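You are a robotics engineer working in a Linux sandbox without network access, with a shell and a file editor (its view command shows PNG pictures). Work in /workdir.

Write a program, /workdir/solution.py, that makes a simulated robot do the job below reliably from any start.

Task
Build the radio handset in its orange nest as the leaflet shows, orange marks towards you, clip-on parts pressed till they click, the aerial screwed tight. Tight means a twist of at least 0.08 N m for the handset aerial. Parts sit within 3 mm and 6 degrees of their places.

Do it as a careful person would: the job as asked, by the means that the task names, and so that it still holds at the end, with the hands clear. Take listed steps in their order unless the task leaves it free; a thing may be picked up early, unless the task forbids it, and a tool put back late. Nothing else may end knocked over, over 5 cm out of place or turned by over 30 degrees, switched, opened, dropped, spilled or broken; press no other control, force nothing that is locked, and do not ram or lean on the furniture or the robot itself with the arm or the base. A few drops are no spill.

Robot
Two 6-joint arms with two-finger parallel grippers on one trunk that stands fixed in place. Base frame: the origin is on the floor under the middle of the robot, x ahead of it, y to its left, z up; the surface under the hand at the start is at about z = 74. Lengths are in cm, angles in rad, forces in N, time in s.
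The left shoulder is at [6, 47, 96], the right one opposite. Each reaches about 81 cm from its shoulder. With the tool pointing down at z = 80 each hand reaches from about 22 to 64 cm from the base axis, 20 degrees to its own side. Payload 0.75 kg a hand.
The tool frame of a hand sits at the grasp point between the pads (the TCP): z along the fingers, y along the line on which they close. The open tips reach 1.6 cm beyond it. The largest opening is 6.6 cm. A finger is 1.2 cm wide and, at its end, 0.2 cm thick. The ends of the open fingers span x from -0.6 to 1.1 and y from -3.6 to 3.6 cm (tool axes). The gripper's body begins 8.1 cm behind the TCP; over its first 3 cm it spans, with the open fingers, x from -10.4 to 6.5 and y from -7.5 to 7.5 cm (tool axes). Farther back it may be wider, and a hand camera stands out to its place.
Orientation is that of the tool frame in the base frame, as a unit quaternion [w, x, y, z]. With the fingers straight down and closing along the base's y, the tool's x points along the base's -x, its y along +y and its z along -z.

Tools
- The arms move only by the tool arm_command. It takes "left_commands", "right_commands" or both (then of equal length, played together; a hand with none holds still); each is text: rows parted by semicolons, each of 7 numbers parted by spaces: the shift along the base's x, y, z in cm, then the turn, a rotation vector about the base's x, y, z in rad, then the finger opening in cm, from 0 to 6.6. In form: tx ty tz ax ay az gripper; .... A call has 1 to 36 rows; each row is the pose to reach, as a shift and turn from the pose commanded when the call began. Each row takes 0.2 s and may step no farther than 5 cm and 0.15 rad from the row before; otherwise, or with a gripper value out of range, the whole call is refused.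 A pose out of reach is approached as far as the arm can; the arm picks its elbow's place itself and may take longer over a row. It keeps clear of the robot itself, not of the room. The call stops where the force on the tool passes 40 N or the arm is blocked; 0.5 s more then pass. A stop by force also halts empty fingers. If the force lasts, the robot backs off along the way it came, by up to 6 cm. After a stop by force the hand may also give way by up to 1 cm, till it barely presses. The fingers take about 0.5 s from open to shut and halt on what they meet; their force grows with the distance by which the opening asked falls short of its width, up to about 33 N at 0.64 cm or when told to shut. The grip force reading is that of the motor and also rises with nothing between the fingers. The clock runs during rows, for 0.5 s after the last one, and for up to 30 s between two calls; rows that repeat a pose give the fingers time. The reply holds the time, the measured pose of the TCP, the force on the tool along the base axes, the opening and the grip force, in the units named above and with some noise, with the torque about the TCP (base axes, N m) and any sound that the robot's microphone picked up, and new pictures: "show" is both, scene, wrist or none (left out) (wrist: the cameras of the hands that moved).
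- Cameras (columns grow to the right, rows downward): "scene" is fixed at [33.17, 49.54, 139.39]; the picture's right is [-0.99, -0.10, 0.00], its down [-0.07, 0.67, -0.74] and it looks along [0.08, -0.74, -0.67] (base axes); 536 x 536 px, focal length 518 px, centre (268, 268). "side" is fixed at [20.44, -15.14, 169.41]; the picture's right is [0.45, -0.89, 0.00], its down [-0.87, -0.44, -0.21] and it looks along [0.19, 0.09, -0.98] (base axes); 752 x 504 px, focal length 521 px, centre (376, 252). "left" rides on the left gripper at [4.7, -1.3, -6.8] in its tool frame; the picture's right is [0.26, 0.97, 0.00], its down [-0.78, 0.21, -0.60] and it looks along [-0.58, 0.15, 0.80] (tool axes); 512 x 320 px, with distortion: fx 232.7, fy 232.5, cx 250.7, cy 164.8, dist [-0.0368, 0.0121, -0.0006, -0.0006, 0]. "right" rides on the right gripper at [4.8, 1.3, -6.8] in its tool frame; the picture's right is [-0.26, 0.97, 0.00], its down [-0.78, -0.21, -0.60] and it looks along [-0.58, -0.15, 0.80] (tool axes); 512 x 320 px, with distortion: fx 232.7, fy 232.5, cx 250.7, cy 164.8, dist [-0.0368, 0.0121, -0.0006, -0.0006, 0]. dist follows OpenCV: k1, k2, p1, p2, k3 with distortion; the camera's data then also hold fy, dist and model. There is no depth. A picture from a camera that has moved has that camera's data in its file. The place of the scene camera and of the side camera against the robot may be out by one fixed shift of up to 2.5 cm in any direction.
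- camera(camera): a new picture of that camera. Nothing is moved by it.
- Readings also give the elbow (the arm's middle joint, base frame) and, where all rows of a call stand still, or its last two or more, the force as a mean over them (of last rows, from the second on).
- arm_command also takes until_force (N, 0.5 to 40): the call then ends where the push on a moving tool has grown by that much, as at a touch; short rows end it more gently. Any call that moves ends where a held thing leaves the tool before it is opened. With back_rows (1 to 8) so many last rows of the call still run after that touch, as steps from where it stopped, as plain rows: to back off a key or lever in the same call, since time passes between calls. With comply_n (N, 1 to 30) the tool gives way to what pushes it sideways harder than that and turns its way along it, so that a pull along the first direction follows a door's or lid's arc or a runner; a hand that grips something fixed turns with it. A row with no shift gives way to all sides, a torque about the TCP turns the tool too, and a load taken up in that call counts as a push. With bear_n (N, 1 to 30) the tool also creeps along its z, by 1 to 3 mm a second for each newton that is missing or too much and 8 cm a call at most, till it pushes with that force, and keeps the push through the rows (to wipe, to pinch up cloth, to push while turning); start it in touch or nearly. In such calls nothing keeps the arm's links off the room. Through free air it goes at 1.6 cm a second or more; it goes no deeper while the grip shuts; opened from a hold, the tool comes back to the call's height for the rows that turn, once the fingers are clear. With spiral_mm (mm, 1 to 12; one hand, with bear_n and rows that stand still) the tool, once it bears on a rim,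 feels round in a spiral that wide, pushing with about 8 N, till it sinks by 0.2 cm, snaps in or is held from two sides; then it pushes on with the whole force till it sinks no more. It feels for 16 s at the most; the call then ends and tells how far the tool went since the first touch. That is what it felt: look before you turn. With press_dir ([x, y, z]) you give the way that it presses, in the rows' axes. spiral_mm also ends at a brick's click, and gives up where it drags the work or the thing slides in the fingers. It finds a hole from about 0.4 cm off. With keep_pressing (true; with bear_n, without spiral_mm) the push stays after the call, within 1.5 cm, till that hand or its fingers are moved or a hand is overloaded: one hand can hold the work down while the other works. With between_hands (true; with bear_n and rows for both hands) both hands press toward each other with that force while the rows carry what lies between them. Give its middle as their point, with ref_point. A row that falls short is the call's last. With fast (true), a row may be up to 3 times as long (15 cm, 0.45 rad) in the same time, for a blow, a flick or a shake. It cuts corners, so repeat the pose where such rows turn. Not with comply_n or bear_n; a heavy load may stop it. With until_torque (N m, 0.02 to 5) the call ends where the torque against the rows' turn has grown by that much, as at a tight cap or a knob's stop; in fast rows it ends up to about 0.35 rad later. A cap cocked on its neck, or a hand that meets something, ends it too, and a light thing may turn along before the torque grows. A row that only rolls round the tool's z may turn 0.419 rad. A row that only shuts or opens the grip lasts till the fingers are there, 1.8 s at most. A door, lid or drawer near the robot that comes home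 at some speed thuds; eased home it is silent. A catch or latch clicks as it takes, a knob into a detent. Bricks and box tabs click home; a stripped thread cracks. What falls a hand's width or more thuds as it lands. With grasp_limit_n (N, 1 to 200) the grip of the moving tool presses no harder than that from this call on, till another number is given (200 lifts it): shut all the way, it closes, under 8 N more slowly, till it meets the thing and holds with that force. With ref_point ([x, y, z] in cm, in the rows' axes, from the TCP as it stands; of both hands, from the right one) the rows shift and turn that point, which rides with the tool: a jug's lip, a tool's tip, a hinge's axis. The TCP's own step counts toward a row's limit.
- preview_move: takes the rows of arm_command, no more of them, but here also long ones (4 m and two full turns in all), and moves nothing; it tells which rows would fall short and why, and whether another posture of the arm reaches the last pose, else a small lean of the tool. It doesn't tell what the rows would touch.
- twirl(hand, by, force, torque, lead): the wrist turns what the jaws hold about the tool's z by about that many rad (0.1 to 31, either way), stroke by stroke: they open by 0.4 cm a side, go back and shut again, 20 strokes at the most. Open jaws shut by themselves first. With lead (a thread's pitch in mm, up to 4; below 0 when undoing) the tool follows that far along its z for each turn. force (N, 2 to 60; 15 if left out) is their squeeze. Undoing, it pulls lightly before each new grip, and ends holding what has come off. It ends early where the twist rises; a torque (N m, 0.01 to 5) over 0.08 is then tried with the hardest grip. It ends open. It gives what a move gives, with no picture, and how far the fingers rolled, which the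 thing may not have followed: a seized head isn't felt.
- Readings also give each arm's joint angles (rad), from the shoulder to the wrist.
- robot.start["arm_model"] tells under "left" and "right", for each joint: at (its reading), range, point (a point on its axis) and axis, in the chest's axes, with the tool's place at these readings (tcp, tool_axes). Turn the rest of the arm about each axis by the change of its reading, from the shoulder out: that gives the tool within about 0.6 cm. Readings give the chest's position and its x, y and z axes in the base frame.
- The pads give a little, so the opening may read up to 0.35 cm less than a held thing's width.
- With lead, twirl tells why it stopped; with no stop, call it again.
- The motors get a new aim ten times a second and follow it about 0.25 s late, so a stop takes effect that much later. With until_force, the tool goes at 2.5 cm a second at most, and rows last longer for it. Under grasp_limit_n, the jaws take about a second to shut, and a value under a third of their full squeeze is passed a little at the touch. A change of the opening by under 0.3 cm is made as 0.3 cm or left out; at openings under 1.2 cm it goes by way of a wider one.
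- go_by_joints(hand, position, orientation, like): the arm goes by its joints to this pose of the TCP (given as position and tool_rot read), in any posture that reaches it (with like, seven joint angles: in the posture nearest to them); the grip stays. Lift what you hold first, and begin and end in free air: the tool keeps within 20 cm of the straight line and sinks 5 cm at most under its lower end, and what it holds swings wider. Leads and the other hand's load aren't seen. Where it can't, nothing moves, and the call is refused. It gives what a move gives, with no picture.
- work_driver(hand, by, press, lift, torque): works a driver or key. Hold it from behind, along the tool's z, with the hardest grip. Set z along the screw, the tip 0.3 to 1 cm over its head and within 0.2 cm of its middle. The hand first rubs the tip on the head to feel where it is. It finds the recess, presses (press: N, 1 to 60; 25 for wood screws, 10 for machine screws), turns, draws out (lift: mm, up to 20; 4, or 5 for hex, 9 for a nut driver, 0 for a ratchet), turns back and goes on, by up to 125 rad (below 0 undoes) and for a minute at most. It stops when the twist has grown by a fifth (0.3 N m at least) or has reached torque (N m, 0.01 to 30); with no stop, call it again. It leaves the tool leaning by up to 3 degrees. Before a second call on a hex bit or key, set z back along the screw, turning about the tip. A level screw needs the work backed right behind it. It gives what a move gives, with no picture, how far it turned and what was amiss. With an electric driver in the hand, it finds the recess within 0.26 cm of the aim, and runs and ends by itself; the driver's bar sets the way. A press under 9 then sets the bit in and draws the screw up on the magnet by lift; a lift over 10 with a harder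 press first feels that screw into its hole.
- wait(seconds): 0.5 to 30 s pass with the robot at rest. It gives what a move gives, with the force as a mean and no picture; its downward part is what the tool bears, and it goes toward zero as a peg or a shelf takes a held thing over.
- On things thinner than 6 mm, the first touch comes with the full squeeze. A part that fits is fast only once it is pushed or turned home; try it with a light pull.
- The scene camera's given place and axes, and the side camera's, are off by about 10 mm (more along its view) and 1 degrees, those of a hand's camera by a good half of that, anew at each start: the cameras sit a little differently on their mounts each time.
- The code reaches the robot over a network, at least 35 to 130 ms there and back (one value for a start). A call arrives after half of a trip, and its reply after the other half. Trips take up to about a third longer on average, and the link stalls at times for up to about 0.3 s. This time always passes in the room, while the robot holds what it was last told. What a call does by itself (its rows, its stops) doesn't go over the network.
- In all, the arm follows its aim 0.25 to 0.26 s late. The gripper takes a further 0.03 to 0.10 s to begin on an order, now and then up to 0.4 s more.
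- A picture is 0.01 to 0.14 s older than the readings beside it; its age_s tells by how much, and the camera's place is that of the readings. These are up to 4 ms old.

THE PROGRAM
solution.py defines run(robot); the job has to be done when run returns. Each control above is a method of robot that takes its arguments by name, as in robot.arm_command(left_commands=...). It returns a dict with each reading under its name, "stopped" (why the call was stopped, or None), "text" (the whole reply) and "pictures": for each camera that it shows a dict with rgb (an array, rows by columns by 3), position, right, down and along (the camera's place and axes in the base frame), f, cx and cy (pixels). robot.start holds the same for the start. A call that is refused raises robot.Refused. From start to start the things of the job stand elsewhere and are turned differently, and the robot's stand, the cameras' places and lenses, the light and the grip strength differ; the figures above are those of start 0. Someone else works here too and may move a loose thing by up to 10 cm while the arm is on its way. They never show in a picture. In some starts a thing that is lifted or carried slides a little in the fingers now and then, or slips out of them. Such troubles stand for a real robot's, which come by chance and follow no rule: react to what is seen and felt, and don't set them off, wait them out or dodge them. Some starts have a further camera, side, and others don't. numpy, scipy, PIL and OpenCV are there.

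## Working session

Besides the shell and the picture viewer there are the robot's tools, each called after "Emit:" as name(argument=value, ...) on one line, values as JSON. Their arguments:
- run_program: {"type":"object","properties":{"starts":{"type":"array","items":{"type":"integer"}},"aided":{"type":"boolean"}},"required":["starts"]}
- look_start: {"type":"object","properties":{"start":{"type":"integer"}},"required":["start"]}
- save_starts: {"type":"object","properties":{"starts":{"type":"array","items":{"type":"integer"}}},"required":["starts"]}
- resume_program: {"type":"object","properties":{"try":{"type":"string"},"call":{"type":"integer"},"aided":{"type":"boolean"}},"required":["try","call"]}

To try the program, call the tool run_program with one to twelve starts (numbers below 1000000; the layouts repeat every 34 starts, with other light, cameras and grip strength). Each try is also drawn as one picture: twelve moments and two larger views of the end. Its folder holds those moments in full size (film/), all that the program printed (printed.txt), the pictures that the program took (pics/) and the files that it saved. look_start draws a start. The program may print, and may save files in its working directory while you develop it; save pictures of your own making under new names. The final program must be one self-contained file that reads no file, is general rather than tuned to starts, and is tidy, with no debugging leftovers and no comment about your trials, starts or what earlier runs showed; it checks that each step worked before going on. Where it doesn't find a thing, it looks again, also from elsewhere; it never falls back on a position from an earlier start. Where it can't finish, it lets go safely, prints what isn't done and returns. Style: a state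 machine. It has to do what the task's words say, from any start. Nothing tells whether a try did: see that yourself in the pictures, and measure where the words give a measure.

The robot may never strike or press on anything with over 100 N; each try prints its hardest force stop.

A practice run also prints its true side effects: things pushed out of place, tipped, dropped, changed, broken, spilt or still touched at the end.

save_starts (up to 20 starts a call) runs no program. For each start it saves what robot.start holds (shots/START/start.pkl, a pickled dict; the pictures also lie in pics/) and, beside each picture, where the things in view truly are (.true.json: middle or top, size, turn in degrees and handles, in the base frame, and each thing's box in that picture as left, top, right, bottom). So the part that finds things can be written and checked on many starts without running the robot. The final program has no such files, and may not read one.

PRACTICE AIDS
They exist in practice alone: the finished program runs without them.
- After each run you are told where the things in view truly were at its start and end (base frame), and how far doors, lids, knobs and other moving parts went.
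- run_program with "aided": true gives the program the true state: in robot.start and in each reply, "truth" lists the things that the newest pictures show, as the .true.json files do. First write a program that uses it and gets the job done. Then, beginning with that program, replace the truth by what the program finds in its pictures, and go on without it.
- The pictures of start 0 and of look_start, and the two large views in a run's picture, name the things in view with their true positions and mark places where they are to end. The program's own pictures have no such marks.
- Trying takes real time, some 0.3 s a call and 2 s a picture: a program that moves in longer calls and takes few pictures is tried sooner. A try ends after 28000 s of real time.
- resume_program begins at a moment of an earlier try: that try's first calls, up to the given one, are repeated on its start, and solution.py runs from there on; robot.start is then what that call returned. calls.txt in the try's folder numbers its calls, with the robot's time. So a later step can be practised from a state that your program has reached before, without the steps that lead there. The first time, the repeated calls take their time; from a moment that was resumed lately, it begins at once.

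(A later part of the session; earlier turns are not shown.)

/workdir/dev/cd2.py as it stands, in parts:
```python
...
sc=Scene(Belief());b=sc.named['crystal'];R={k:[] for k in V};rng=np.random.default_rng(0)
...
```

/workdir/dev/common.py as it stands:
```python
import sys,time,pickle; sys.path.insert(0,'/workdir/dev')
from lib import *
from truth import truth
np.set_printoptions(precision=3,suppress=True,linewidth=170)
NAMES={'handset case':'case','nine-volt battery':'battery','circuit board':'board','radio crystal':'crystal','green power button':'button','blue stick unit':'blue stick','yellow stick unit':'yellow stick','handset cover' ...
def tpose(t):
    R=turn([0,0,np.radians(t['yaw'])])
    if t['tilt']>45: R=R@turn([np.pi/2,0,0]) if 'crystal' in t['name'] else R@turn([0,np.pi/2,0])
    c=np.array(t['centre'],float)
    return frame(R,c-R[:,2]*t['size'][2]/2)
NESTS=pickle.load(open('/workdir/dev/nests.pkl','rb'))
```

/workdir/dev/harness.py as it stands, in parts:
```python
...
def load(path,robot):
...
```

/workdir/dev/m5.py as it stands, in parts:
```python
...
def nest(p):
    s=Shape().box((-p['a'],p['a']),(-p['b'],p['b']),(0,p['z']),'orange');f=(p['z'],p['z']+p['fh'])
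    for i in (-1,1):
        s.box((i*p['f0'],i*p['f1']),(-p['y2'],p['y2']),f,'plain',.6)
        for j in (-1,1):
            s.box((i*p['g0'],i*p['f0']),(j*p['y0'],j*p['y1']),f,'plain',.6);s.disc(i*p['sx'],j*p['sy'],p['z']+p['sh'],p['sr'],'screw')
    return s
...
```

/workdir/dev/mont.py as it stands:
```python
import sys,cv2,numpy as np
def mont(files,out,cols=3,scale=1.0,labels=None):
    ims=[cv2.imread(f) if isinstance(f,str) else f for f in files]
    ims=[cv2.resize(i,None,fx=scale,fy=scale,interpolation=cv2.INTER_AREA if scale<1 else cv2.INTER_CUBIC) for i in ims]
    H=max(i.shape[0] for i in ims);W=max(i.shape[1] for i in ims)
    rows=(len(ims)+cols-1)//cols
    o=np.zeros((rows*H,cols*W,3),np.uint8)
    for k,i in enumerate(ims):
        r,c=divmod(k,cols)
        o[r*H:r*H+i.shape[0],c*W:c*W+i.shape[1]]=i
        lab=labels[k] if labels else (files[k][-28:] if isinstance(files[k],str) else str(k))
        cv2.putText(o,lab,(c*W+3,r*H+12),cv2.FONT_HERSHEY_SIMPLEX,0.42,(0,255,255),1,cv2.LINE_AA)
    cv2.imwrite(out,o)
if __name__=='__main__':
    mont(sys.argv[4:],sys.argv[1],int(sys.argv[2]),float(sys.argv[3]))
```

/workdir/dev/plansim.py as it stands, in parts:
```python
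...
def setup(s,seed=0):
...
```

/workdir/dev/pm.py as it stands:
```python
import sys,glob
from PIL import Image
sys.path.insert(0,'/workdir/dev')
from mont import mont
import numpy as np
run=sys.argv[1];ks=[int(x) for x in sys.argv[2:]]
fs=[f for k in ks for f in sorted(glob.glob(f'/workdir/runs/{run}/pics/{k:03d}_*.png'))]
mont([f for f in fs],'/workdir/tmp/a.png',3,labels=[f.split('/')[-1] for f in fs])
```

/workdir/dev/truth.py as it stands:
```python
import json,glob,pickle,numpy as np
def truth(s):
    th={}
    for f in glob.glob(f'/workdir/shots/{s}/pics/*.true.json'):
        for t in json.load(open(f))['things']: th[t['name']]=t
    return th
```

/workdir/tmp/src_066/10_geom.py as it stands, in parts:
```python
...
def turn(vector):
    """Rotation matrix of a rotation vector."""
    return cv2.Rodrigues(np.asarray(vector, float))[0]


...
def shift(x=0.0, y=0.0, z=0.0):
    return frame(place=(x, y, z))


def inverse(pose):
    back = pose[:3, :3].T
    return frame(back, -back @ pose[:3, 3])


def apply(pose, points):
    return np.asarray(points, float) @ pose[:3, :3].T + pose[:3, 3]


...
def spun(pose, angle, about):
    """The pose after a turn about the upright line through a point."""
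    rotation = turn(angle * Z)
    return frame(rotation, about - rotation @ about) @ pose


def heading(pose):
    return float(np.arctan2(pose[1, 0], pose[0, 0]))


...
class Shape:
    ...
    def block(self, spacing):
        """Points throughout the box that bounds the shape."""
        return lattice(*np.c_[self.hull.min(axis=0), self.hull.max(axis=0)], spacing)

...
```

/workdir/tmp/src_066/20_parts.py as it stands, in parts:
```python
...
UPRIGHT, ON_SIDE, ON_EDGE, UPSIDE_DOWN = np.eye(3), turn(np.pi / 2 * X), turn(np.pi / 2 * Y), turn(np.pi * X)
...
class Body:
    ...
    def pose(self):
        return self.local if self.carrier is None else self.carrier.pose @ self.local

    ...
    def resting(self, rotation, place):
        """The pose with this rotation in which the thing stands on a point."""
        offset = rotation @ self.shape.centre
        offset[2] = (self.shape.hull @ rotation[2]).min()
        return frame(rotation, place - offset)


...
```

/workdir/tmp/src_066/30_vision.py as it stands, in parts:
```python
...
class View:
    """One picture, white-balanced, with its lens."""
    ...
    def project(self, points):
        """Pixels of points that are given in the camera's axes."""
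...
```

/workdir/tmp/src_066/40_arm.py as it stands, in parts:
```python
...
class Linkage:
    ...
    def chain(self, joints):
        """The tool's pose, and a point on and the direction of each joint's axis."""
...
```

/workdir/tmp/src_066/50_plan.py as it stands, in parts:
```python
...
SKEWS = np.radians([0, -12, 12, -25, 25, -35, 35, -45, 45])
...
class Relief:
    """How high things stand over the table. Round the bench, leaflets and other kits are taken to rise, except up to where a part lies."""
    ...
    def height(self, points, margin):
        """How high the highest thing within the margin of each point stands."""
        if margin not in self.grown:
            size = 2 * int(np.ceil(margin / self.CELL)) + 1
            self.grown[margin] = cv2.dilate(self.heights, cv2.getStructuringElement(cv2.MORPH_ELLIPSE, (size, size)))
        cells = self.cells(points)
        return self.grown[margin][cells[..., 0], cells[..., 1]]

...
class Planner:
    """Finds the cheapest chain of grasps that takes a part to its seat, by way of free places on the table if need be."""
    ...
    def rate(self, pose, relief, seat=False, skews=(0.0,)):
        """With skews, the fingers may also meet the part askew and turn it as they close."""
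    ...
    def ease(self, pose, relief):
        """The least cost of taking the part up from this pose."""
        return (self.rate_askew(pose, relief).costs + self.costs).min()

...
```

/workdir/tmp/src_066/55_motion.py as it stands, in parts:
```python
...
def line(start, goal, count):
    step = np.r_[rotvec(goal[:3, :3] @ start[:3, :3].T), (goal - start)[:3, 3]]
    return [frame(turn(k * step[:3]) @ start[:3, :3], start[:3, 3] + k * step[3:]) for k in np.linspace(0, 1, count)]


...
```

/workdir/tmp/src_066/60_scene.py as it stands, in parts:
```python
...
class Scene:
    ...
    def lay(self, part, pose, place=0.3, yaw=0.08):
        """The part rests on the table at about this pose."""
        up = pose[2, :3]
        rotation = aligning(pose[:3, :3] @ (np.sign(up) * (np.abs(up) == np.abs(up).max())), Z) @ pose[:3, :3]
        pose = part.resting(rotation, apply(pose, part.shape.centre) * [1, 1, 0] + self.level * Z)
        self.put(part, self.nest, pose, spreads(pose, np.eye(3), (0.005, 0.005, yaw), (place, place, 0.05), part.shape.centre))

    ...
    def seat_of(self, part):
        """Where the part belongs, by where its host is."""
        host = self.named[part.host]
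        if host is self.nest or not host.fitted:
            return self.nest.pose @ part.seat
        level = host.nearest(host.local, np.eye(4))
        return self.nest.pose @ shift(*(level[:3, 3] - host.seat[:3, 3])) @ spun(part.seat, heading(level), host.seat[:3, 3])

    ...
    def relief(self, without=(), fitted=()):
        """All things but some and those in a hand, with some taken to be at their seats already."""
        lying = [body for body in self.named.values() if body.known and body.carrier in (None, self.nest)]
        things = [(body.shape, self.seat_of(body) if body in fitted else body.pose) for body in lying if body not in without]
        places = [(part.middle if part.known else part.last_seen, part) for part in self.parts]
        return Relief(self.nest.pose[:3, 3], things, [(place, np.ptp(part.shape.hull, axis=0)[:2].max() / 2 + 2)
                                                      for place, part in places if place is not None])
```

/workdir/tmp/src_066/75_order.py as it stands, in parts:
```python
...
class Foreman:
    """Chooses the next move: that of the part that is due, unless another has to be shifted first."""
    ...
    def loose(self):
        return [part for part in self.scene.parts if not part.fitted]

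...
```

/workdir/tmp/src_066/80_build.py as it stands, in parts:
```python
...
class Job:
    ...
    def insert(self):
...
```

View /workdir/tmp/a.png

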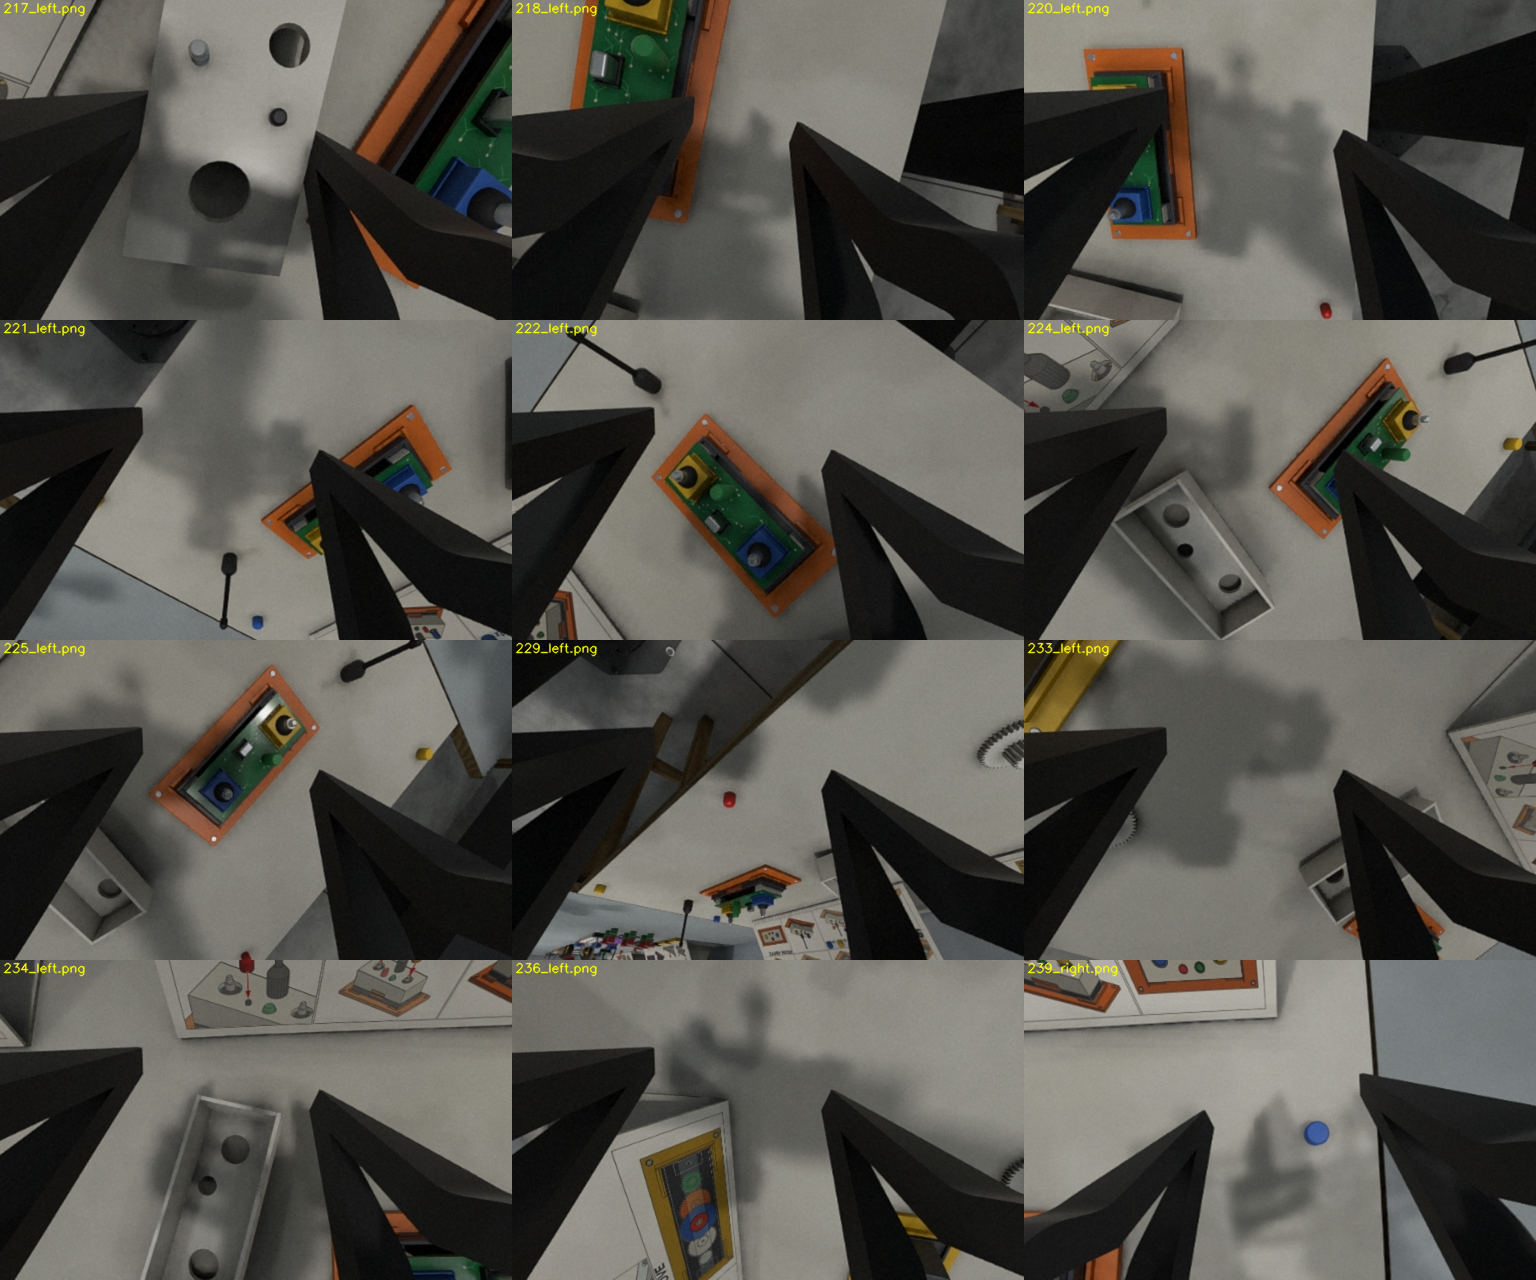

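View /workdir/runs/067_start1008/film.png

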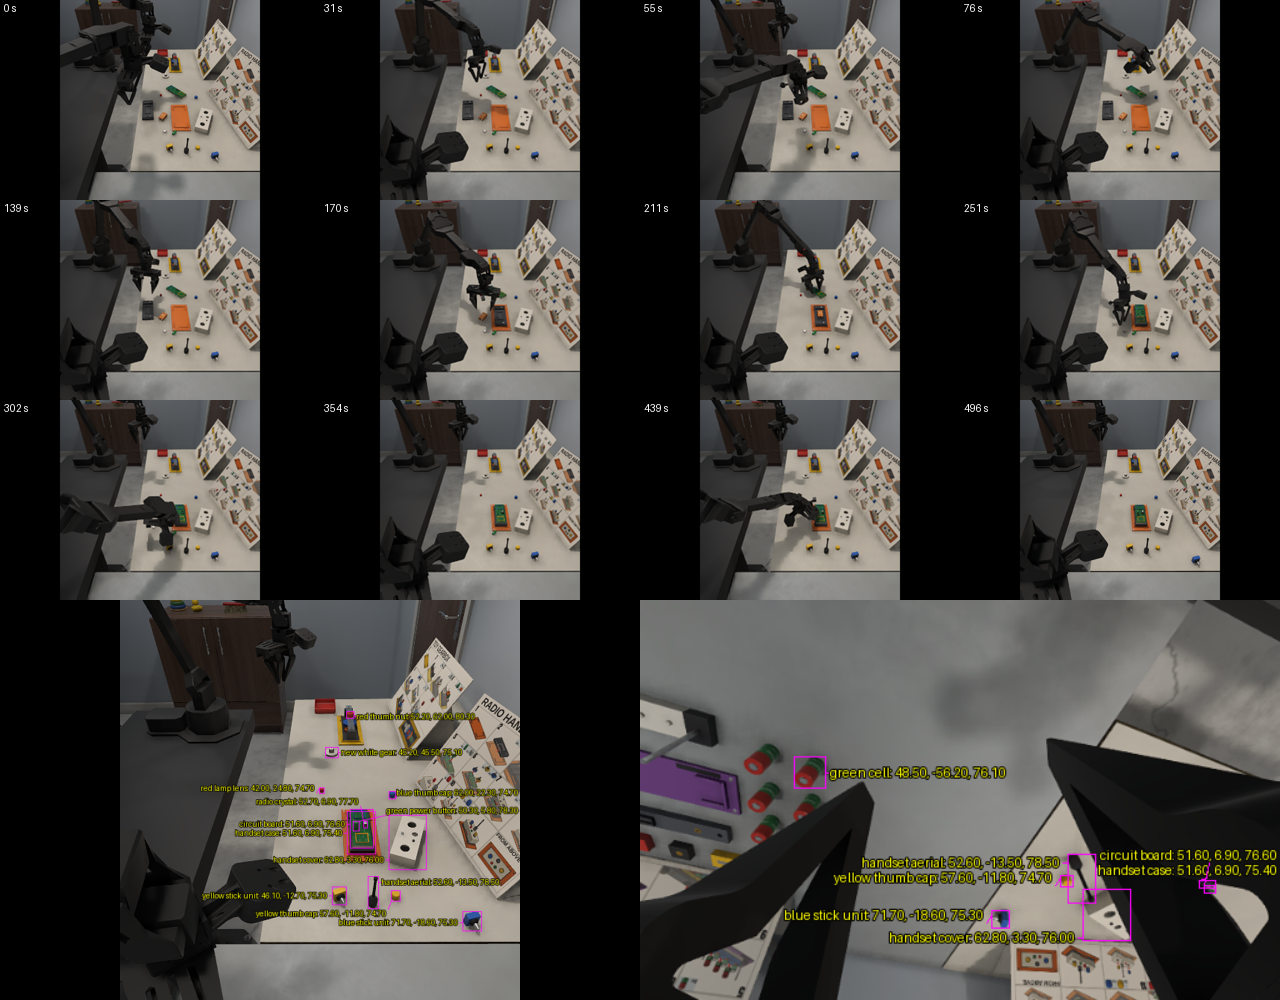

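```bash
cd /workdir; ls runs/067_start1008/pics | grep png | tail -14 | tr '\n' ' '; tail -22 runs/067_start1008/calls.txt | tr '\n' ';'; echo; grep -l "held thing left\|has left the fingers" runs/*/notes.txt | wc -l; for f in $(grep -l "held thing left\|has left the fingers" runs/*/notes.txt); do awk -v f=$f '/^==/{s=$2" "$3" "$4} /^>>.*(held thing left|has left the fingers)/{print f, s}' $f; done; ls runs/*/notes.txt | wc -l; cat dev/plansim.py; cat build.sh
```

```text
139_right.png 140_right.png 145_right.png 147_right.png 148_right.png 154_right.png 155_right.png 156_right.png 157_right.png 158_right.png 160_right.png 161_right.png 162_right.png 163_right.png 112 417.9 s arm_command;113 418.9 s arm_command;114 419.9 s arm_command;115 421.1 s arm_command;116 430.2 s arm_command;117 431.8 s arm_command;118 435.9 s arm_command;119 439.2 s arm_command;120 440.4 s arm_command;121 441.6 s arm_command;122 442.5 s arm_command;123 443.9 s arm_command;124 448.9 s arm_command;125 454.3 s arm_command;126 458.4 s arm_command;127 464.1 s arm_command;128 469.3 s arm_command;129 474.6 s arm_command;130 480.1 s arm_command;131 484.8 s arm_command;132 489.3 s arm_command;133 495.7 s arm_command;
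8
runs/039_start36/notes.txt SCREW aerial call
runs/040_start87/notes.txt PICK battery call
runs/049_start111/notes.txt INSERT aerial call
runs/049_start111/notes.txt SCREW aerial call
runs/049_start130/notes.txt PICK case call
runs/049_start130/notes.txt RECOVER case call
90
from common import *
import lib,os
class FR:
    def __init__(s,k): s.start=pickle.load(open(f'/workdir/shots/{k}/start.pkl','rb'))
def setup(s,seed=0):
    w=Worker(FR(s));sc=w.scene;rng=np.random.default_rng(s+100*seed)
    OFF=shift(*eval(os.environ.get('OFF','0,0,0')));sc.nest.local=OFF@frame(turn(-np.pi/2*Z),(*NESTS[s][:2],74));T={NAMES[n]:t for n,t in truth(s).items() if n in NAMES}
    for p in sc.parts:
        P=tpose(T[p.name])
        if p.name=='button' or 'stick' in p.name: P=spun(P,rng.uniform(0,6.28),np.array(T[p.name]['centre'])) if seed else P
        if seed: P=shift(*rng.normal(0,.12,2))@P
        sc.lay(p,OFF@P);p.last_seen=p.middle
    for h in w.hands.values(): h.arm.joints=h.joints_for(frame(DOWN,(40,15*SIDES[h.side],85)))
    return w
def sim(s,seed=0):
    w=setup(s,seed);sc=w.scene;F=Foreman(sc,w.hands);out=[];t=time.time();N=Counter()
    for k in range(45):
        if not F.loose(): break
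        p,ch=F.next_moves({q for q in sc.parts if N[q]>3});N[p]+=1
        if not ch: out.append('FAIL:'+p.name);break
        m=ch[0];ab=''.join(x[:3] for x in p.name.split())[:6]
        if len(ch)==1 and p.joint=='thread' and not p.caught: p.local=p.seat.copy();p.caught=True;continue
        if len(ch)==1: p.local=p.seat.copy();p.fitted=True
        else: sc.lay(p,m.target)
        if m.cost>6 or len(ch)>1 and p is not F.loose()[0] or len(ch)>2 or not m.grasp.hold.firm: out.append('%s%s%s%d'%(ab,'' if len(ch)==1 else '>' if p is F.loose()[0] else '*','' if m.grasp.hold.firm else '!',m.cost))
    print(s,os.environ.get('OFF',''),'n=%d %ds'%(k,time.time()-t),' '.join(out),flush=True)
if __name__=='__main__':
    for s in sys.argv[2:]: sim(int(s),int(sys.argv[1]))
#!/bin/bash
# usage: build.sh [final|dev] ; always writes dev/lib.py and tmp/final.py (notes stripped)
cd /workdir
python3 - "$@" <<'P'
import glob,sys,re
txt='\n\n\n'.join(open(f).read().strip('\n') for f in sorted(glob.glob('src/*.py')))+'\n'
open('dev/lib.py','w').write(txt)
fin=txt.replace("def note(*words):\n    print(*words)\n\n\n","")
fin=re.sub(r'(?m)^ *(if not part.known: )?note\(.*\)\n','',fin)
fin=re.sub(r'(?m)^.*# DEV\n','',fin)
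assert 'note(' not in fin
compile(fin,'final','exec');open('tmp/final.py','w').write(fin)
if sys.argv[1:]==['final']: open('solution.py','w').write(fin)
if sys.argv[1:]==['dev']: open('solution.py','w').write("import sys; sys.path.insert(0,'/workdir/dev')\nfrom harness import *\ndef run(robot): play(robot)\n")
P
```

```bash
cd /workdir; python dev/pm.py 067_start1008 155 156 157 158 160 161 162 163; cat dev/common.py
```

```text
import sys,time,pickle; sys.path.insert(0,'/workdir/dev')
from lib import *
from truth import truth
np.set_printoptions(precision=3,suppress=True,linewidth=170)
NAMES={'handset case':'case','nine-volt battery':'battery','circuit board':'board','radio crystal':'crystal','green power button':'button','blue stick unit':'blue stick','yellow stick unit':'yellow stick','handset cover':'cover','handset aerial':'aerial','red lamp lens':'lens','blue thumb cap':'blue cap','yellow thumb cap':'yellow cap'}
def tpose(t):
    R=turn([0,0,np.radians(t['yaw'])])
    if t['tilt']>45: R=R@turn([np.pi/2,0,0]) if 'crystal' in t['name'] else R@turn([0,np.pi/2,0])
    c=np.array(t['centre'],float)
    return frame(R,c-R[:,2]*t['size'][2]/2)
NESTS=pickle.load(open('/workdir/dev/nests.pkl','rb'))
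```

View /workdir/tmp/a.png

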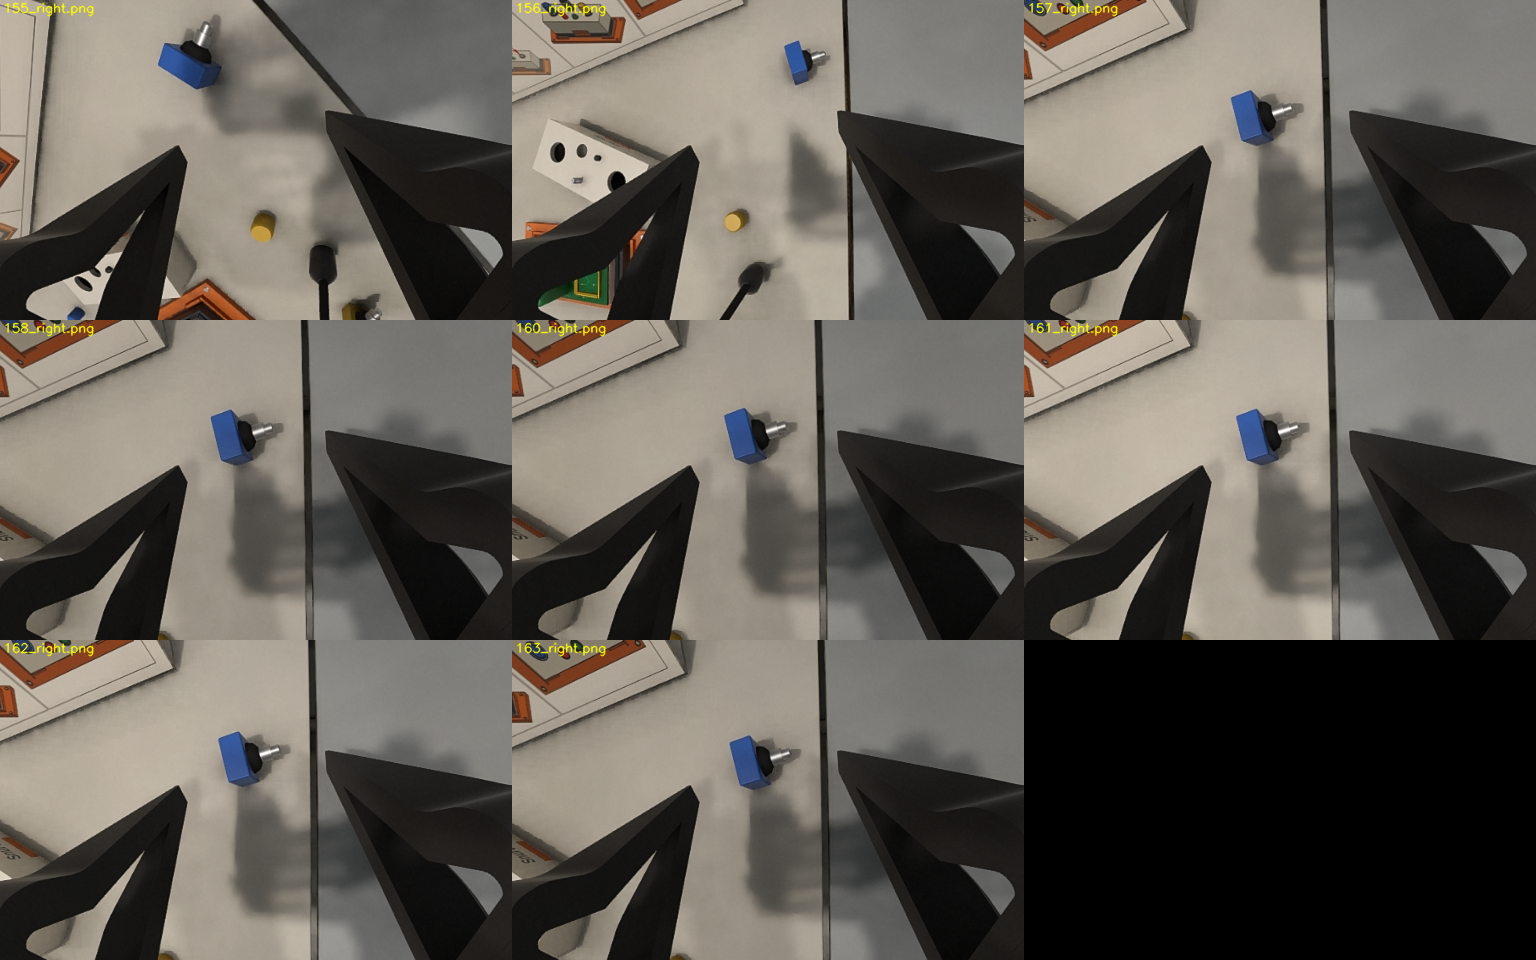

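```bash
cd /workdir/dev; cat > far.py <<'E'
from plansim import *
w=setup(22);sc=w.scene;F=Foreman(sc,w.hands)
for p in sc.parts[:5]: p.local=p.seat.copy();p.fitted=True
p=sc.named['blue stick']
print(sc.nest.pose[:3,3])
for yaw in (-90,-80,-75,-70,-60,-30,0,23):
    P=p.resting(turn(np.radians(yaw)*Z)@ON_EDGE,np.array([71.7,-18.6,74]));sc.lay(p,P)
    for slack in (1,.3,.05):
        pl=Planner(p,F.hands,slack);rel=sc.relief(without=[p]);r=pl.rate(p.pose,rel,skews=SKEWS)
        c=r.costs+pl.costs;k=np.unravel_index(c.argmin(),c.shape)
        t=time.time();ch=F.chain(p,slack)
        print(yaw,slack,np.isfinite(c).sum(),c.min().round(1),np.degrees(np.arccos(-r.tools[k][2,2])).round(),pl.grasps[k[1]].hold.axis,[(m.side,round(m.cost,1)) for m in ch],round(time.time()-t,1))
E
OPENBLAS_NUM_THREADS=1 python far.py
```

```text
[51.808  7.121 74.   ]
-90 1 0 inf 0.0 1 [] 0.3
-90 0.3 6 11.2 52.0 2 [('right', np.float64(12.7)), ('left', np.float64(4.7))] 7.7
-90 0.05 6 11.2 52.0 2 [('right', np.float64(12.7)), ('left', np.float64(4.7))] 7.2
-80 1 0 inf 0.0 1 [] 0.2
-80 0.3 4 14.9 52.0 2 [('right', np.float64(16.4)), ('left', np.float64(4.7))] 8.8
-80 0.05 4 14.2 52.0 2 [('right', np.float64(15.7)), ('left', np.float64(4.7))] 9.5
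-75 1 0 inf 0.0 1 [] 0.2
-75 0.3 2 14.3 45.0 2 [('right', np.float64(17.4)), ('left', np.float64(4.7))] 9.5
-75 0.05 3 14.3 45.0 2 [('right', np.float64(17.4)), ('left', np.float64(4.7))] 7.9
-70 1 0 inf 0.0 1 [] 0.2
-70 0.3 0 inf 0.0 1 [] 0.2
-70 0.05 0 inf 0.0 1 [] 0.3
-60 1 0 inf 0.0 1 [] 0.2
-60 0.3 0 inf 0.0 1 [] 0.2
-60 0.05 0 inf 0.0 1 [] 0.2
-30 1 6 11.6 45.0 1 [('right', np.float64(13.4)), ('left', np.float64(4.8))] 7.3
-30 0.3 52 10.7 45.0 1 [('right', np.float64(15.3)), ('left', np.float64(4.8))] 6.4
-30 0.05 62 10.7 45.0 1 [('right', np.float64(14.6)), ('left', np.float64(4.8))] 6.1
0 1 46 3.5 45.0 1 [('right', np.float64(5.6)), ('left', np.float64(4.8))] 6.2
0 0.3 69 3.5 45.0 1 [('right', np.float64(5.6)), ('left', np.float64(4.8))] 5.8
0 0.05 76 3.5 45.0 1 [('right', np.float64(5.6)), ('left', np.float64(4.8))] 5.7
23 1 14 9.0 45.0 1 [('right', np.float64(11.1)), ('left', np.float64(4.8))] 5.5
23 0.3 62 5.7 37.0 1 [('right', np.float64(6.9)), ('left', np.float64(4.8))] 5.8
23 0.05 69 5.7 37.0 1 [('right', np.float64(6.9)), ('left', np.float64(4.8))] 8.4
```

```bash
cd /workdir/dev; cat > mc.py <<'E'
from plansim import *
import collections
rng=np.random.default_rng(int(sys.argv[1]));fails=[];n=collections.Counter()
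for s in map(int,sys.argv[2:]):
    w=setup(s);sc=w.scene;F=Foreman(sc,w.hands)
    for p in sc.parts:
        P0=p.pose.copy();m0=p.middle
        for k in range(40):
            a=rng.uniform(0,6.28);d=rng.uniform(5,10)
            P=shift(d*np.cos(a),d*np.sin(a))@spun(P0,rng.uniform(-3.14,3.14) if np.ptp(p.shape.hull,axis=0)[:2].max()<6 else rng.uniform(-.6,.6),m0)
            c=apply(P,p.shape.centre);n[p.name]+=1
            far=min(np.linalg.norm(c[:2]-[6,47]),np.linalg.norm(c[:2]-[6,-47]))
            if far<66 or c[1]<-22.5: continue
            h=apply(P,p.shape.hull)
            if h[:,0].max()>sc.nest.pose[0,3]+19 and (abs(h[:,1]-sc.nest.pose[1,3])<19).any(): n[p.name]-=1;continue
            sc.lay(p,P);rel=sc.relief(without=[p])
            if (rel.height(apply(P,p.shape.block(1.0)),.5)>74.2).any(): n[p.name]-=1;continue
            e=Planner(p,F.hands,.05).ease(p.pose,sc.relief(without=F.loose()))
            if not np.isfinite(e): fails.append((s,p.name,P));print(s,p.name,c.round(1),round(far,1),np.degrees(heading(P)).round(),flush=True)
        p.local=p.seat.copy();p.fitted=True
f=collections.Counter(x[1] for x in fails)
print({k:(f[k],n[k]) for k in n});pickle.dump(fails,open(f'/workdir/tmp/mc{sys.argv[1]}.pkl','wb'))
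E
export OPENBLAS_NUM_THREADS=1; (timeout 500 python mc.py 1 $(seq 0 2 33) > ../tmp/mc1.txt &  timeout 500 python mc.py 2 $(seq 1 2 33) > ../tmp/mc2.txt; wait); tail -n 1 ../tmp/mc1.txt ../tmp/mc2.txt; cat ../tmp/mc1.txt ../tmp/mc2.txt | wc -l; shuf -n 40 ../tmp/mc1.txt
```

```text
==> ../tmp/mc1.txt <==
{'case': (0, 679), 'battery': (3, 654), 'board': (0, 671), 'crystal': (0, 673), 'button': (11, 661), 'blue stick': (5, 656), 'yellow stick': (0, 677), 'cover': (0, 452), 'aerial': (2, 626), 'lens': (1, 661), 'blue cap': (7, 673), 'yellow cap': (13, 645)}

==> ../tmp/mc2.txt <==
{'case': (0, 680), 'battery': (0, 671), 'board': (0, 656), 'crystal': (0, 680), 'button': (0, 673), 'blue stick': (0, 669), 'yellow stick': (3, 654), 'cover': (1, 439), 'aerial': (0, 648), 'lens': (2, 670), 'blue cap': (9, 656), 'yellow cap': (0, 678)}
59
10 blue cap [68.6 -2.  74.7] 77.1 44.0
22 blue stick [ 73.  -14.   75.3] 74.7 136.0
28 yellow cap [63.6 -0.4 74.7] 74.1 -159.0
20 button [66.8  3.1 74.6] 75.0 -24.0
20 button [65.9 -2.8 74.6] 74.4 -20.0
22 blue stick [ 69.  -10.4  75.3] 72.9 69.0
10 button [67.7  2.1 74.6] 76.3 17.0
6 yellow cap [ 71.6 -21.9  74.7] 70.3 3.0
10 blue cap [65.8 -2.  74.7] 74.8 -147.0
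28 yellow cap [67.7 -4.7 74.7] 74.8 21.0
20 blue cap [ 71.2 -13.6  74.7] 73.3 45.0
10 button [67.1  1.3 74.6] 76.3 -166.0
10 blue cap [68.5  0.4 74.7] 78.0 35.0
10 blue cap [67.9 -0.3 74.7] 77.5 114.0
2 aerial [66.8 -0.1 78.4] 76.8 -66.0
28 yellow cap [66.5 -1.9 74.7] 75.5 -168.0
6 yellow cap [ 72.  -18.5  74.7] 71.8 -164.0
10 battery [66.2  1.9 74.8] 75.2 83.0
22 blue stick [ 72.1 -17.7  75.3] 72.3 69.0
10 button [68.8  5.2 74.6] 75.4 97.0
20 button [69.1  5.2 74.6] 75.7 -5.0
6 yellow cap [ 71.9 -19.   74.7] 71.6 -58.0
20 button [68.5  3.5 74.6] 76.1 -89.0
10 button [69.3  3.2 74.6] 77.0 31.0
10 blue cap [62.7  0.9 74.7] 73.1 -156.0
6 yellow cap [ 69.8 -19.1  74.7] 69.6 43.0
{'case': (0, 679), 'battery': (3, 654), 'board': (0, 671), 'crystal': (0, 673), 'button': (11, 661), 'blue stick': (5, 656), 'yellow stick': (0, 677), 'cover': (0, 452), 'aerial': (2, 626), 'lens': (1, 661), 'blue cap': (7, 673), 'yellow cap': (13, 645)}
28 lens [58.3 -1.6 74.7] 69.3 -34.0
2 blue cap [ 72.5 -17.8  74.7] 72.6 28.0
20 button [66.4  0.3 74.6] 76.4 -117.0
28 yellow cap [63.  -1.6 74.7] 72.9 -21.0
22 blue stick [ 72.6 -19.9  75.3] 71.9 7.0
6 yellow cap [ 72.7 -19.   74.7] 72.4 -137.0
2 aerial [65.7  0.  78.4] 76.0 41.0
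28 yellow cap [66.7  0.5 74.7] 76.4 -37.0
6 yellow cap [ 74.3 -20.5  74.7] 73.2 -175.0
20 button [66.3 -0.1 74.6] 76.4 171.0
10 button [65.5 -2.4 74.6] 74.4 43.0
6 yellow cap [ 70.3 -19.2  74.7] 70.0 -12.0
28 yellow cap [69.7 -3.  74.7] 77.4 124.0
```

```bash
cd /workdir/dev; cat > far2.py <<'E'
from plansim import *
fails=pickle.load(open('../tmp/mc1.pkl','rb'))+pickle.load(open('../tmp/mc2.pkl','rb'))
w=setup(22);p=w.scene.named['blue stick']
fails=[(22,'blue stick',p.resting(turn(np.radians(y)*Z)@ON_EDGE,np.array([71.7,-18.6,74]))) for y in(-70,-60,-50)]+fails
ws={};left=[]
for s,name,P in fails:
    w=ws.get(s) or ws.setdefault(s,setup(s));sc=w.scene;p=sc.named[name];old=p.local;sc.lay(p,P);c=p.middle
    far=min(np.linalg.norm(c[:2]-[6,47]),np.linalg.norm(c[:2]-[6,-47]))
    flat=Relief(sc.nest.pose[:3,3],[],[(c,40)])
    pl=Planner(p,list(w.hands.values()),.05)
    things=[(b.shape,sc.seat_of(b)) for b in sc.parts[:sc.parts.index(p)]]+[(sc.nest.shape,sc.nest.pose)]
    rel=Relief(sc.nest.pose[:3,3],things,[(c,np.ptp(p.shape.hull,axis=0)[:2].max()/2+2)])
    print(s,name,c.round(1),(c-sc.nest.pose[:3,3])[:2].round(),round(far,1),'flat',pl.ease(p.pose,flat).round(1),'real',pl.ease(p.pose,rel).round(1),flush=True);p.local=old
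E
OPENBLAS_NUM_THREADS=1 python far2.py | sort -k1,1n | awk '{print}' | head -70; python - <<'E'
import cv2,sys
sys.path.insert(0,'/workdir/dev')
from mont import mont
import glob
fs=[f for s in (22,6,10,28,2,20,1,3,5,7) for f in glob.glob(f'/workdir/shots/{s}/pics/*side.png')][:4]
print(fs);mont(fs,'/workdir/tmp/a.png',2)
E
```

```text
1 lens [65.1  0.6 74.7] [18.  8.] 75.1 flat inf real inf
2 aerial [65.7  0.  78.4] [14. -7.] 76.0 flat 18.0 real inf
2 aerial [66.8 -0.1 78.4] [15. -8.] 76.8 flat inf real inf
2 blue cap [ 72.5 -17.8  74.7] [ 21. -25.] 72.6 flat 7.2 real inf
5 blue cap [58.  -3.3 74.7] [ 6. -5.] 67.9 flat 2.7 real inf
6 yellow cap [ 69.8 -19.1  74.7] [ 23. -21.] 69.6 flat 3.4 real inf
6 yellow cap [ 70.3 -19.2  74.7] [ 24. -21.] 70.0 flat 3.6 real inf
6 yellow cap [ 71.6 -21.9  74.7] [ 25. -24.] 70.3 flat 3.8 real inf
6 yellow cap [ 71.9 -19.   74.7] [ 25. -21.] 71.6 flat 5.9 real inf
6 yellow cap [ 72.  -18.5  74.7] [ 25. -21.] 71.8 flat 6.0 real inf
6 yellow cap [ 72.7 -19.   74.7] [ 26. -21.] 72.4 flat 6.3 real inf
6 yellow cap [ 74.3 -20.5  74.7] [ 28. -23.] 73.2 flat 12.8 real inf
10 battery [66.2  1.3 74.8] [14.  4.] 75.6 flat inf real inf
10 battery [66.2  1.9 74.8] [14.  5.] 75.2 flat inf real inf
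10 battery [68.3 -0.3 74.8] [16.  3.] 77.8 flat inf real inf
10 blue cap [62.7  0.9 74.7] [11.  4.] 73.1 flat 11.2 real inf
10 blue cap [65.8 -2.  74.7] [14.  1.] 74.8 flat inf real inf
10 blue cap [67.9 -0.3 74.7] [16.  3.] 77.5 flat inf real inf
10 blue cap [68.5  0.4 74.7] [17.  3.] 78.0 flat inf real inf
10 blue cap [68.6 -2.  74.7] [17.  1.] 77.1 flat inf real inf
10 button [65.5 -2.4 74.6] [14.  1.] 74.4 flat inf real inf
10 button [67.1  1.3 74.6] [15.  4.] 76.3 flat inf real inf
10 button [67.7  2.1 74.6] [16.  5.] 76.3 flat inf real inf
10 button [68.8  5.2 74.6] [17.  8.] 75.4 flat inf real inf
10 button [69.3  3.2 74.6] [17.  6.] 77.0 flat inf real inf
15 lens [64.6  3.5 74.7] [18. 12.] 73.0 flat 13.8 real inf
16 blue stick [ 69.7 -14.8  75.3] [ 23. -22.] 71.3 flat 6.0 real inf
19 yellow stick [ 68.8 -14.7  75.3] [ 22. -22.] 70.6 flat 9.2 real inf
19 yellow stick [ 69.9 -15.   75.3] [ 23. -22.] 71.5 flat 4.1 real inf
19 yellow stick [ 71.3 -16.9  75.3] [ 24. -24.] 71.9 flat 8.1 real inf
20 blue cap [ 71.2 -13.6  74.7] [ 19. -20.] 73.3 flat 12.4 real inf
20 button [65.9 -2.8 74.6] [14. -9.] 74.4 flat inf real inf
20 button [66.3 -0.1 74.6] [14. -7.] 76.4 flat inf real inf
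20 button [66.4  0.3 74.6] [15. -6.] 76.4 flat inf real inf
20 button [66.8  3.1 74.6] [15. -4.] 75.0 flat inf real inf
20 button [68.5  3.5 74.6] [17. -3.] 76.1 flat inf real inf
20 button [69.1  5.2 74.6] [17. -1.] 75.7 flat inf real inf
22 blue stick [ 69.  -10.4  75.3] [ 17. -18.] 72.9 flat 12.4 real inf
22 blue stick [ 71.7 -18.6  75.3] [ 20. -26.] 71.6 flat 9.3 real inf
22 blue stick [ 71.7 -18.6  75.3] [ 20. -26.] 71.6 flat 9.5 real inf
22 blue stick [ 71.7 -18.6  75.3] [ 20. -26.] 71.6 flat 9.7 real inf
22 blue stick [ 72.1 -17.7  75.3] [ 20. -25.] 72.3 flat 11.7 real inf
22 blue stick [ 72.6 -19.9  75.3] [ 21. -27.] 71.9 flat 4.6 real inf
22 blue stick [ 73.  -14.   75.3] [ 21. -21.] 74.7 flat inf real inf
23 blue cap [59.4  2.3 74.7] [8. 0.] 69.7 flat 3.5 real inf
23 blue cap [62.3  2.  74.7] [11.  0.] 72.0 flat 6.1 real inf
23 blue cap [63.9  1.3 74.7] [13. -1.] 73.8 flat 17.0 real inf
23 blue cap [64.   1.9 74.7] [13. -0.] 73.5 flat 15.8 real inf
23 blue cap [67.4  3.1 74.7] [16.  1.] 75.5 flat inf real inf
23 blue cap [68.4  6.5 74.7] [17.  4.] 74.4 flat inf real inf
27 blue cap [ 69.7 -10.2  74.7] [ 18. -12.] 73.5 flat 13.6 real inf
27 blue cap [69.  -8.7 74.7] [ 17. -11.] 73.7 flat 15.4 real inf
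27 cover [67.3 -3.8 76. ] [15. -6.] 75.0 flat inf real inf
28 lens [58.3 -1.6 74.7] [7. 6.] 69.3 flat 3.8 real inf
28 yellow cap [63.  -1.6 74.7] [11.  6.] 72.9 flat 9.1 real inf
28 yellow cap [63.6 -0.4 74.7] [12.  8.] 74.1 flat 20.3 real inf
28 yellow cap [66.5 -1.9 74.7] [15.  6.] 75.5 flat inf real inf
28 yellow cap [66.7  0.5 74.7] [15.  8.] 76.4 flat inf real inf
28 yellow cap [67.7 -4.7 74.7] [16.  3.] 74.8 flat inf real inf
28 yellow cap [69.7 -3.  74.7] [18.  5.] 77.4 flat inf real inf
['/workdir/shots/22/pics/000_side.png', '/workdir/shots/6/pics/000_side.png', '/workdir/shots/10/pics/000_side.png', '/workdir/shots/28/pics/000_side.png']
```

View /workdir/tmp/a.png

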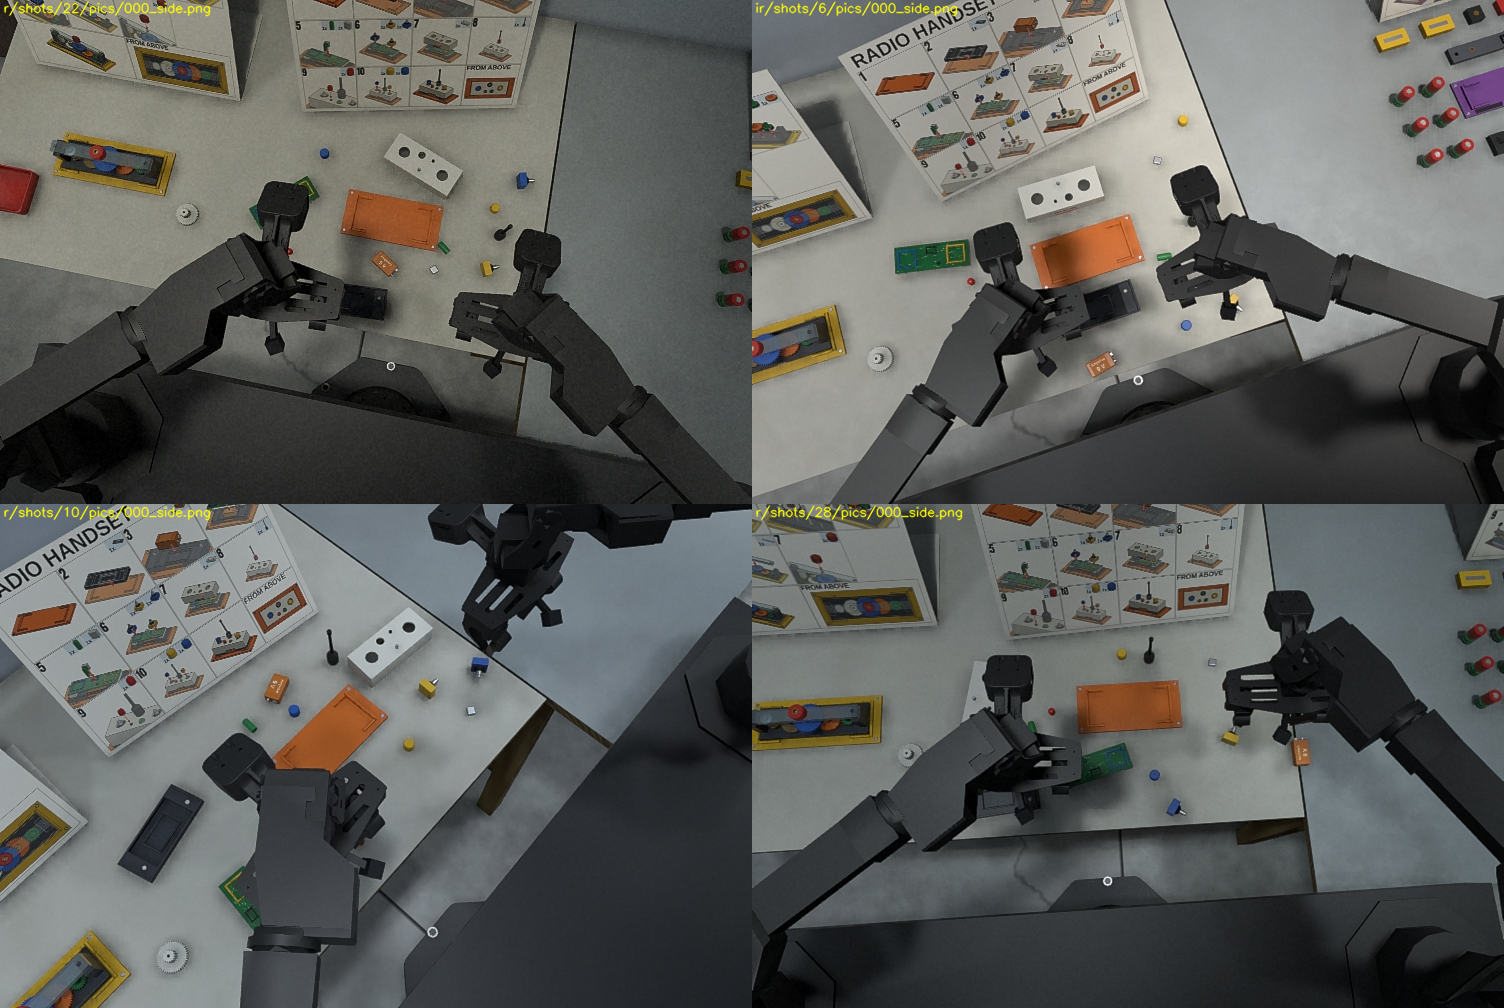

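```bash
cd /workdir/dev; cat > ortho.py <<'E'
from common import *
import glob,os
from mont import mont
ims=[];labs=[]
for s in map(int,sys.argv[1:]):
    st=pickle.load(open(f'/workdir/shots/{s}/start.pkl','rb'));pic=st['pictures'].get('side') or st['pictures']['scene']
    v=View(pic);n=np.array([*NESTS[s][:2],74])
    xs=np.arange(45,-30,-.25);ys=np.arange(60,-70,-.25)
    P=np.stack([*np.meshgrid(xs,ys,indexing='ij'),np.zeros((len(xs),len(ys)))],-1)+n
    px=v.project(apply(inverse(v.told),P)).astype(np.float32)
    im=cv2.remap(np.asarray(pic['rgb'])[...,::-1].copy(),px,None,cv2.INTER_LINEAR)
    for x in range(-20,41,10): cv2.line(im,(0,int((45-x)*4)),(520,int((45-x)*4)),(0,255,0) if x==20 else (90,160,90),1)
    for y in range(-60,60,10): cv2.line(im,(int((60-y)*4),0),(int((60-y)*4),300),(0,255,0) if y in(-20,0,20) else (90,160,90),1)
    ims.append(im);labs.append(str(s))
mont(ims,'/workdir/tmp/a.png',3,labels=labs)
E
python ortho.py 22 6 10 28 2 20 1 3 5 7 16 19 23 27 30
```

```text
(no output)
```

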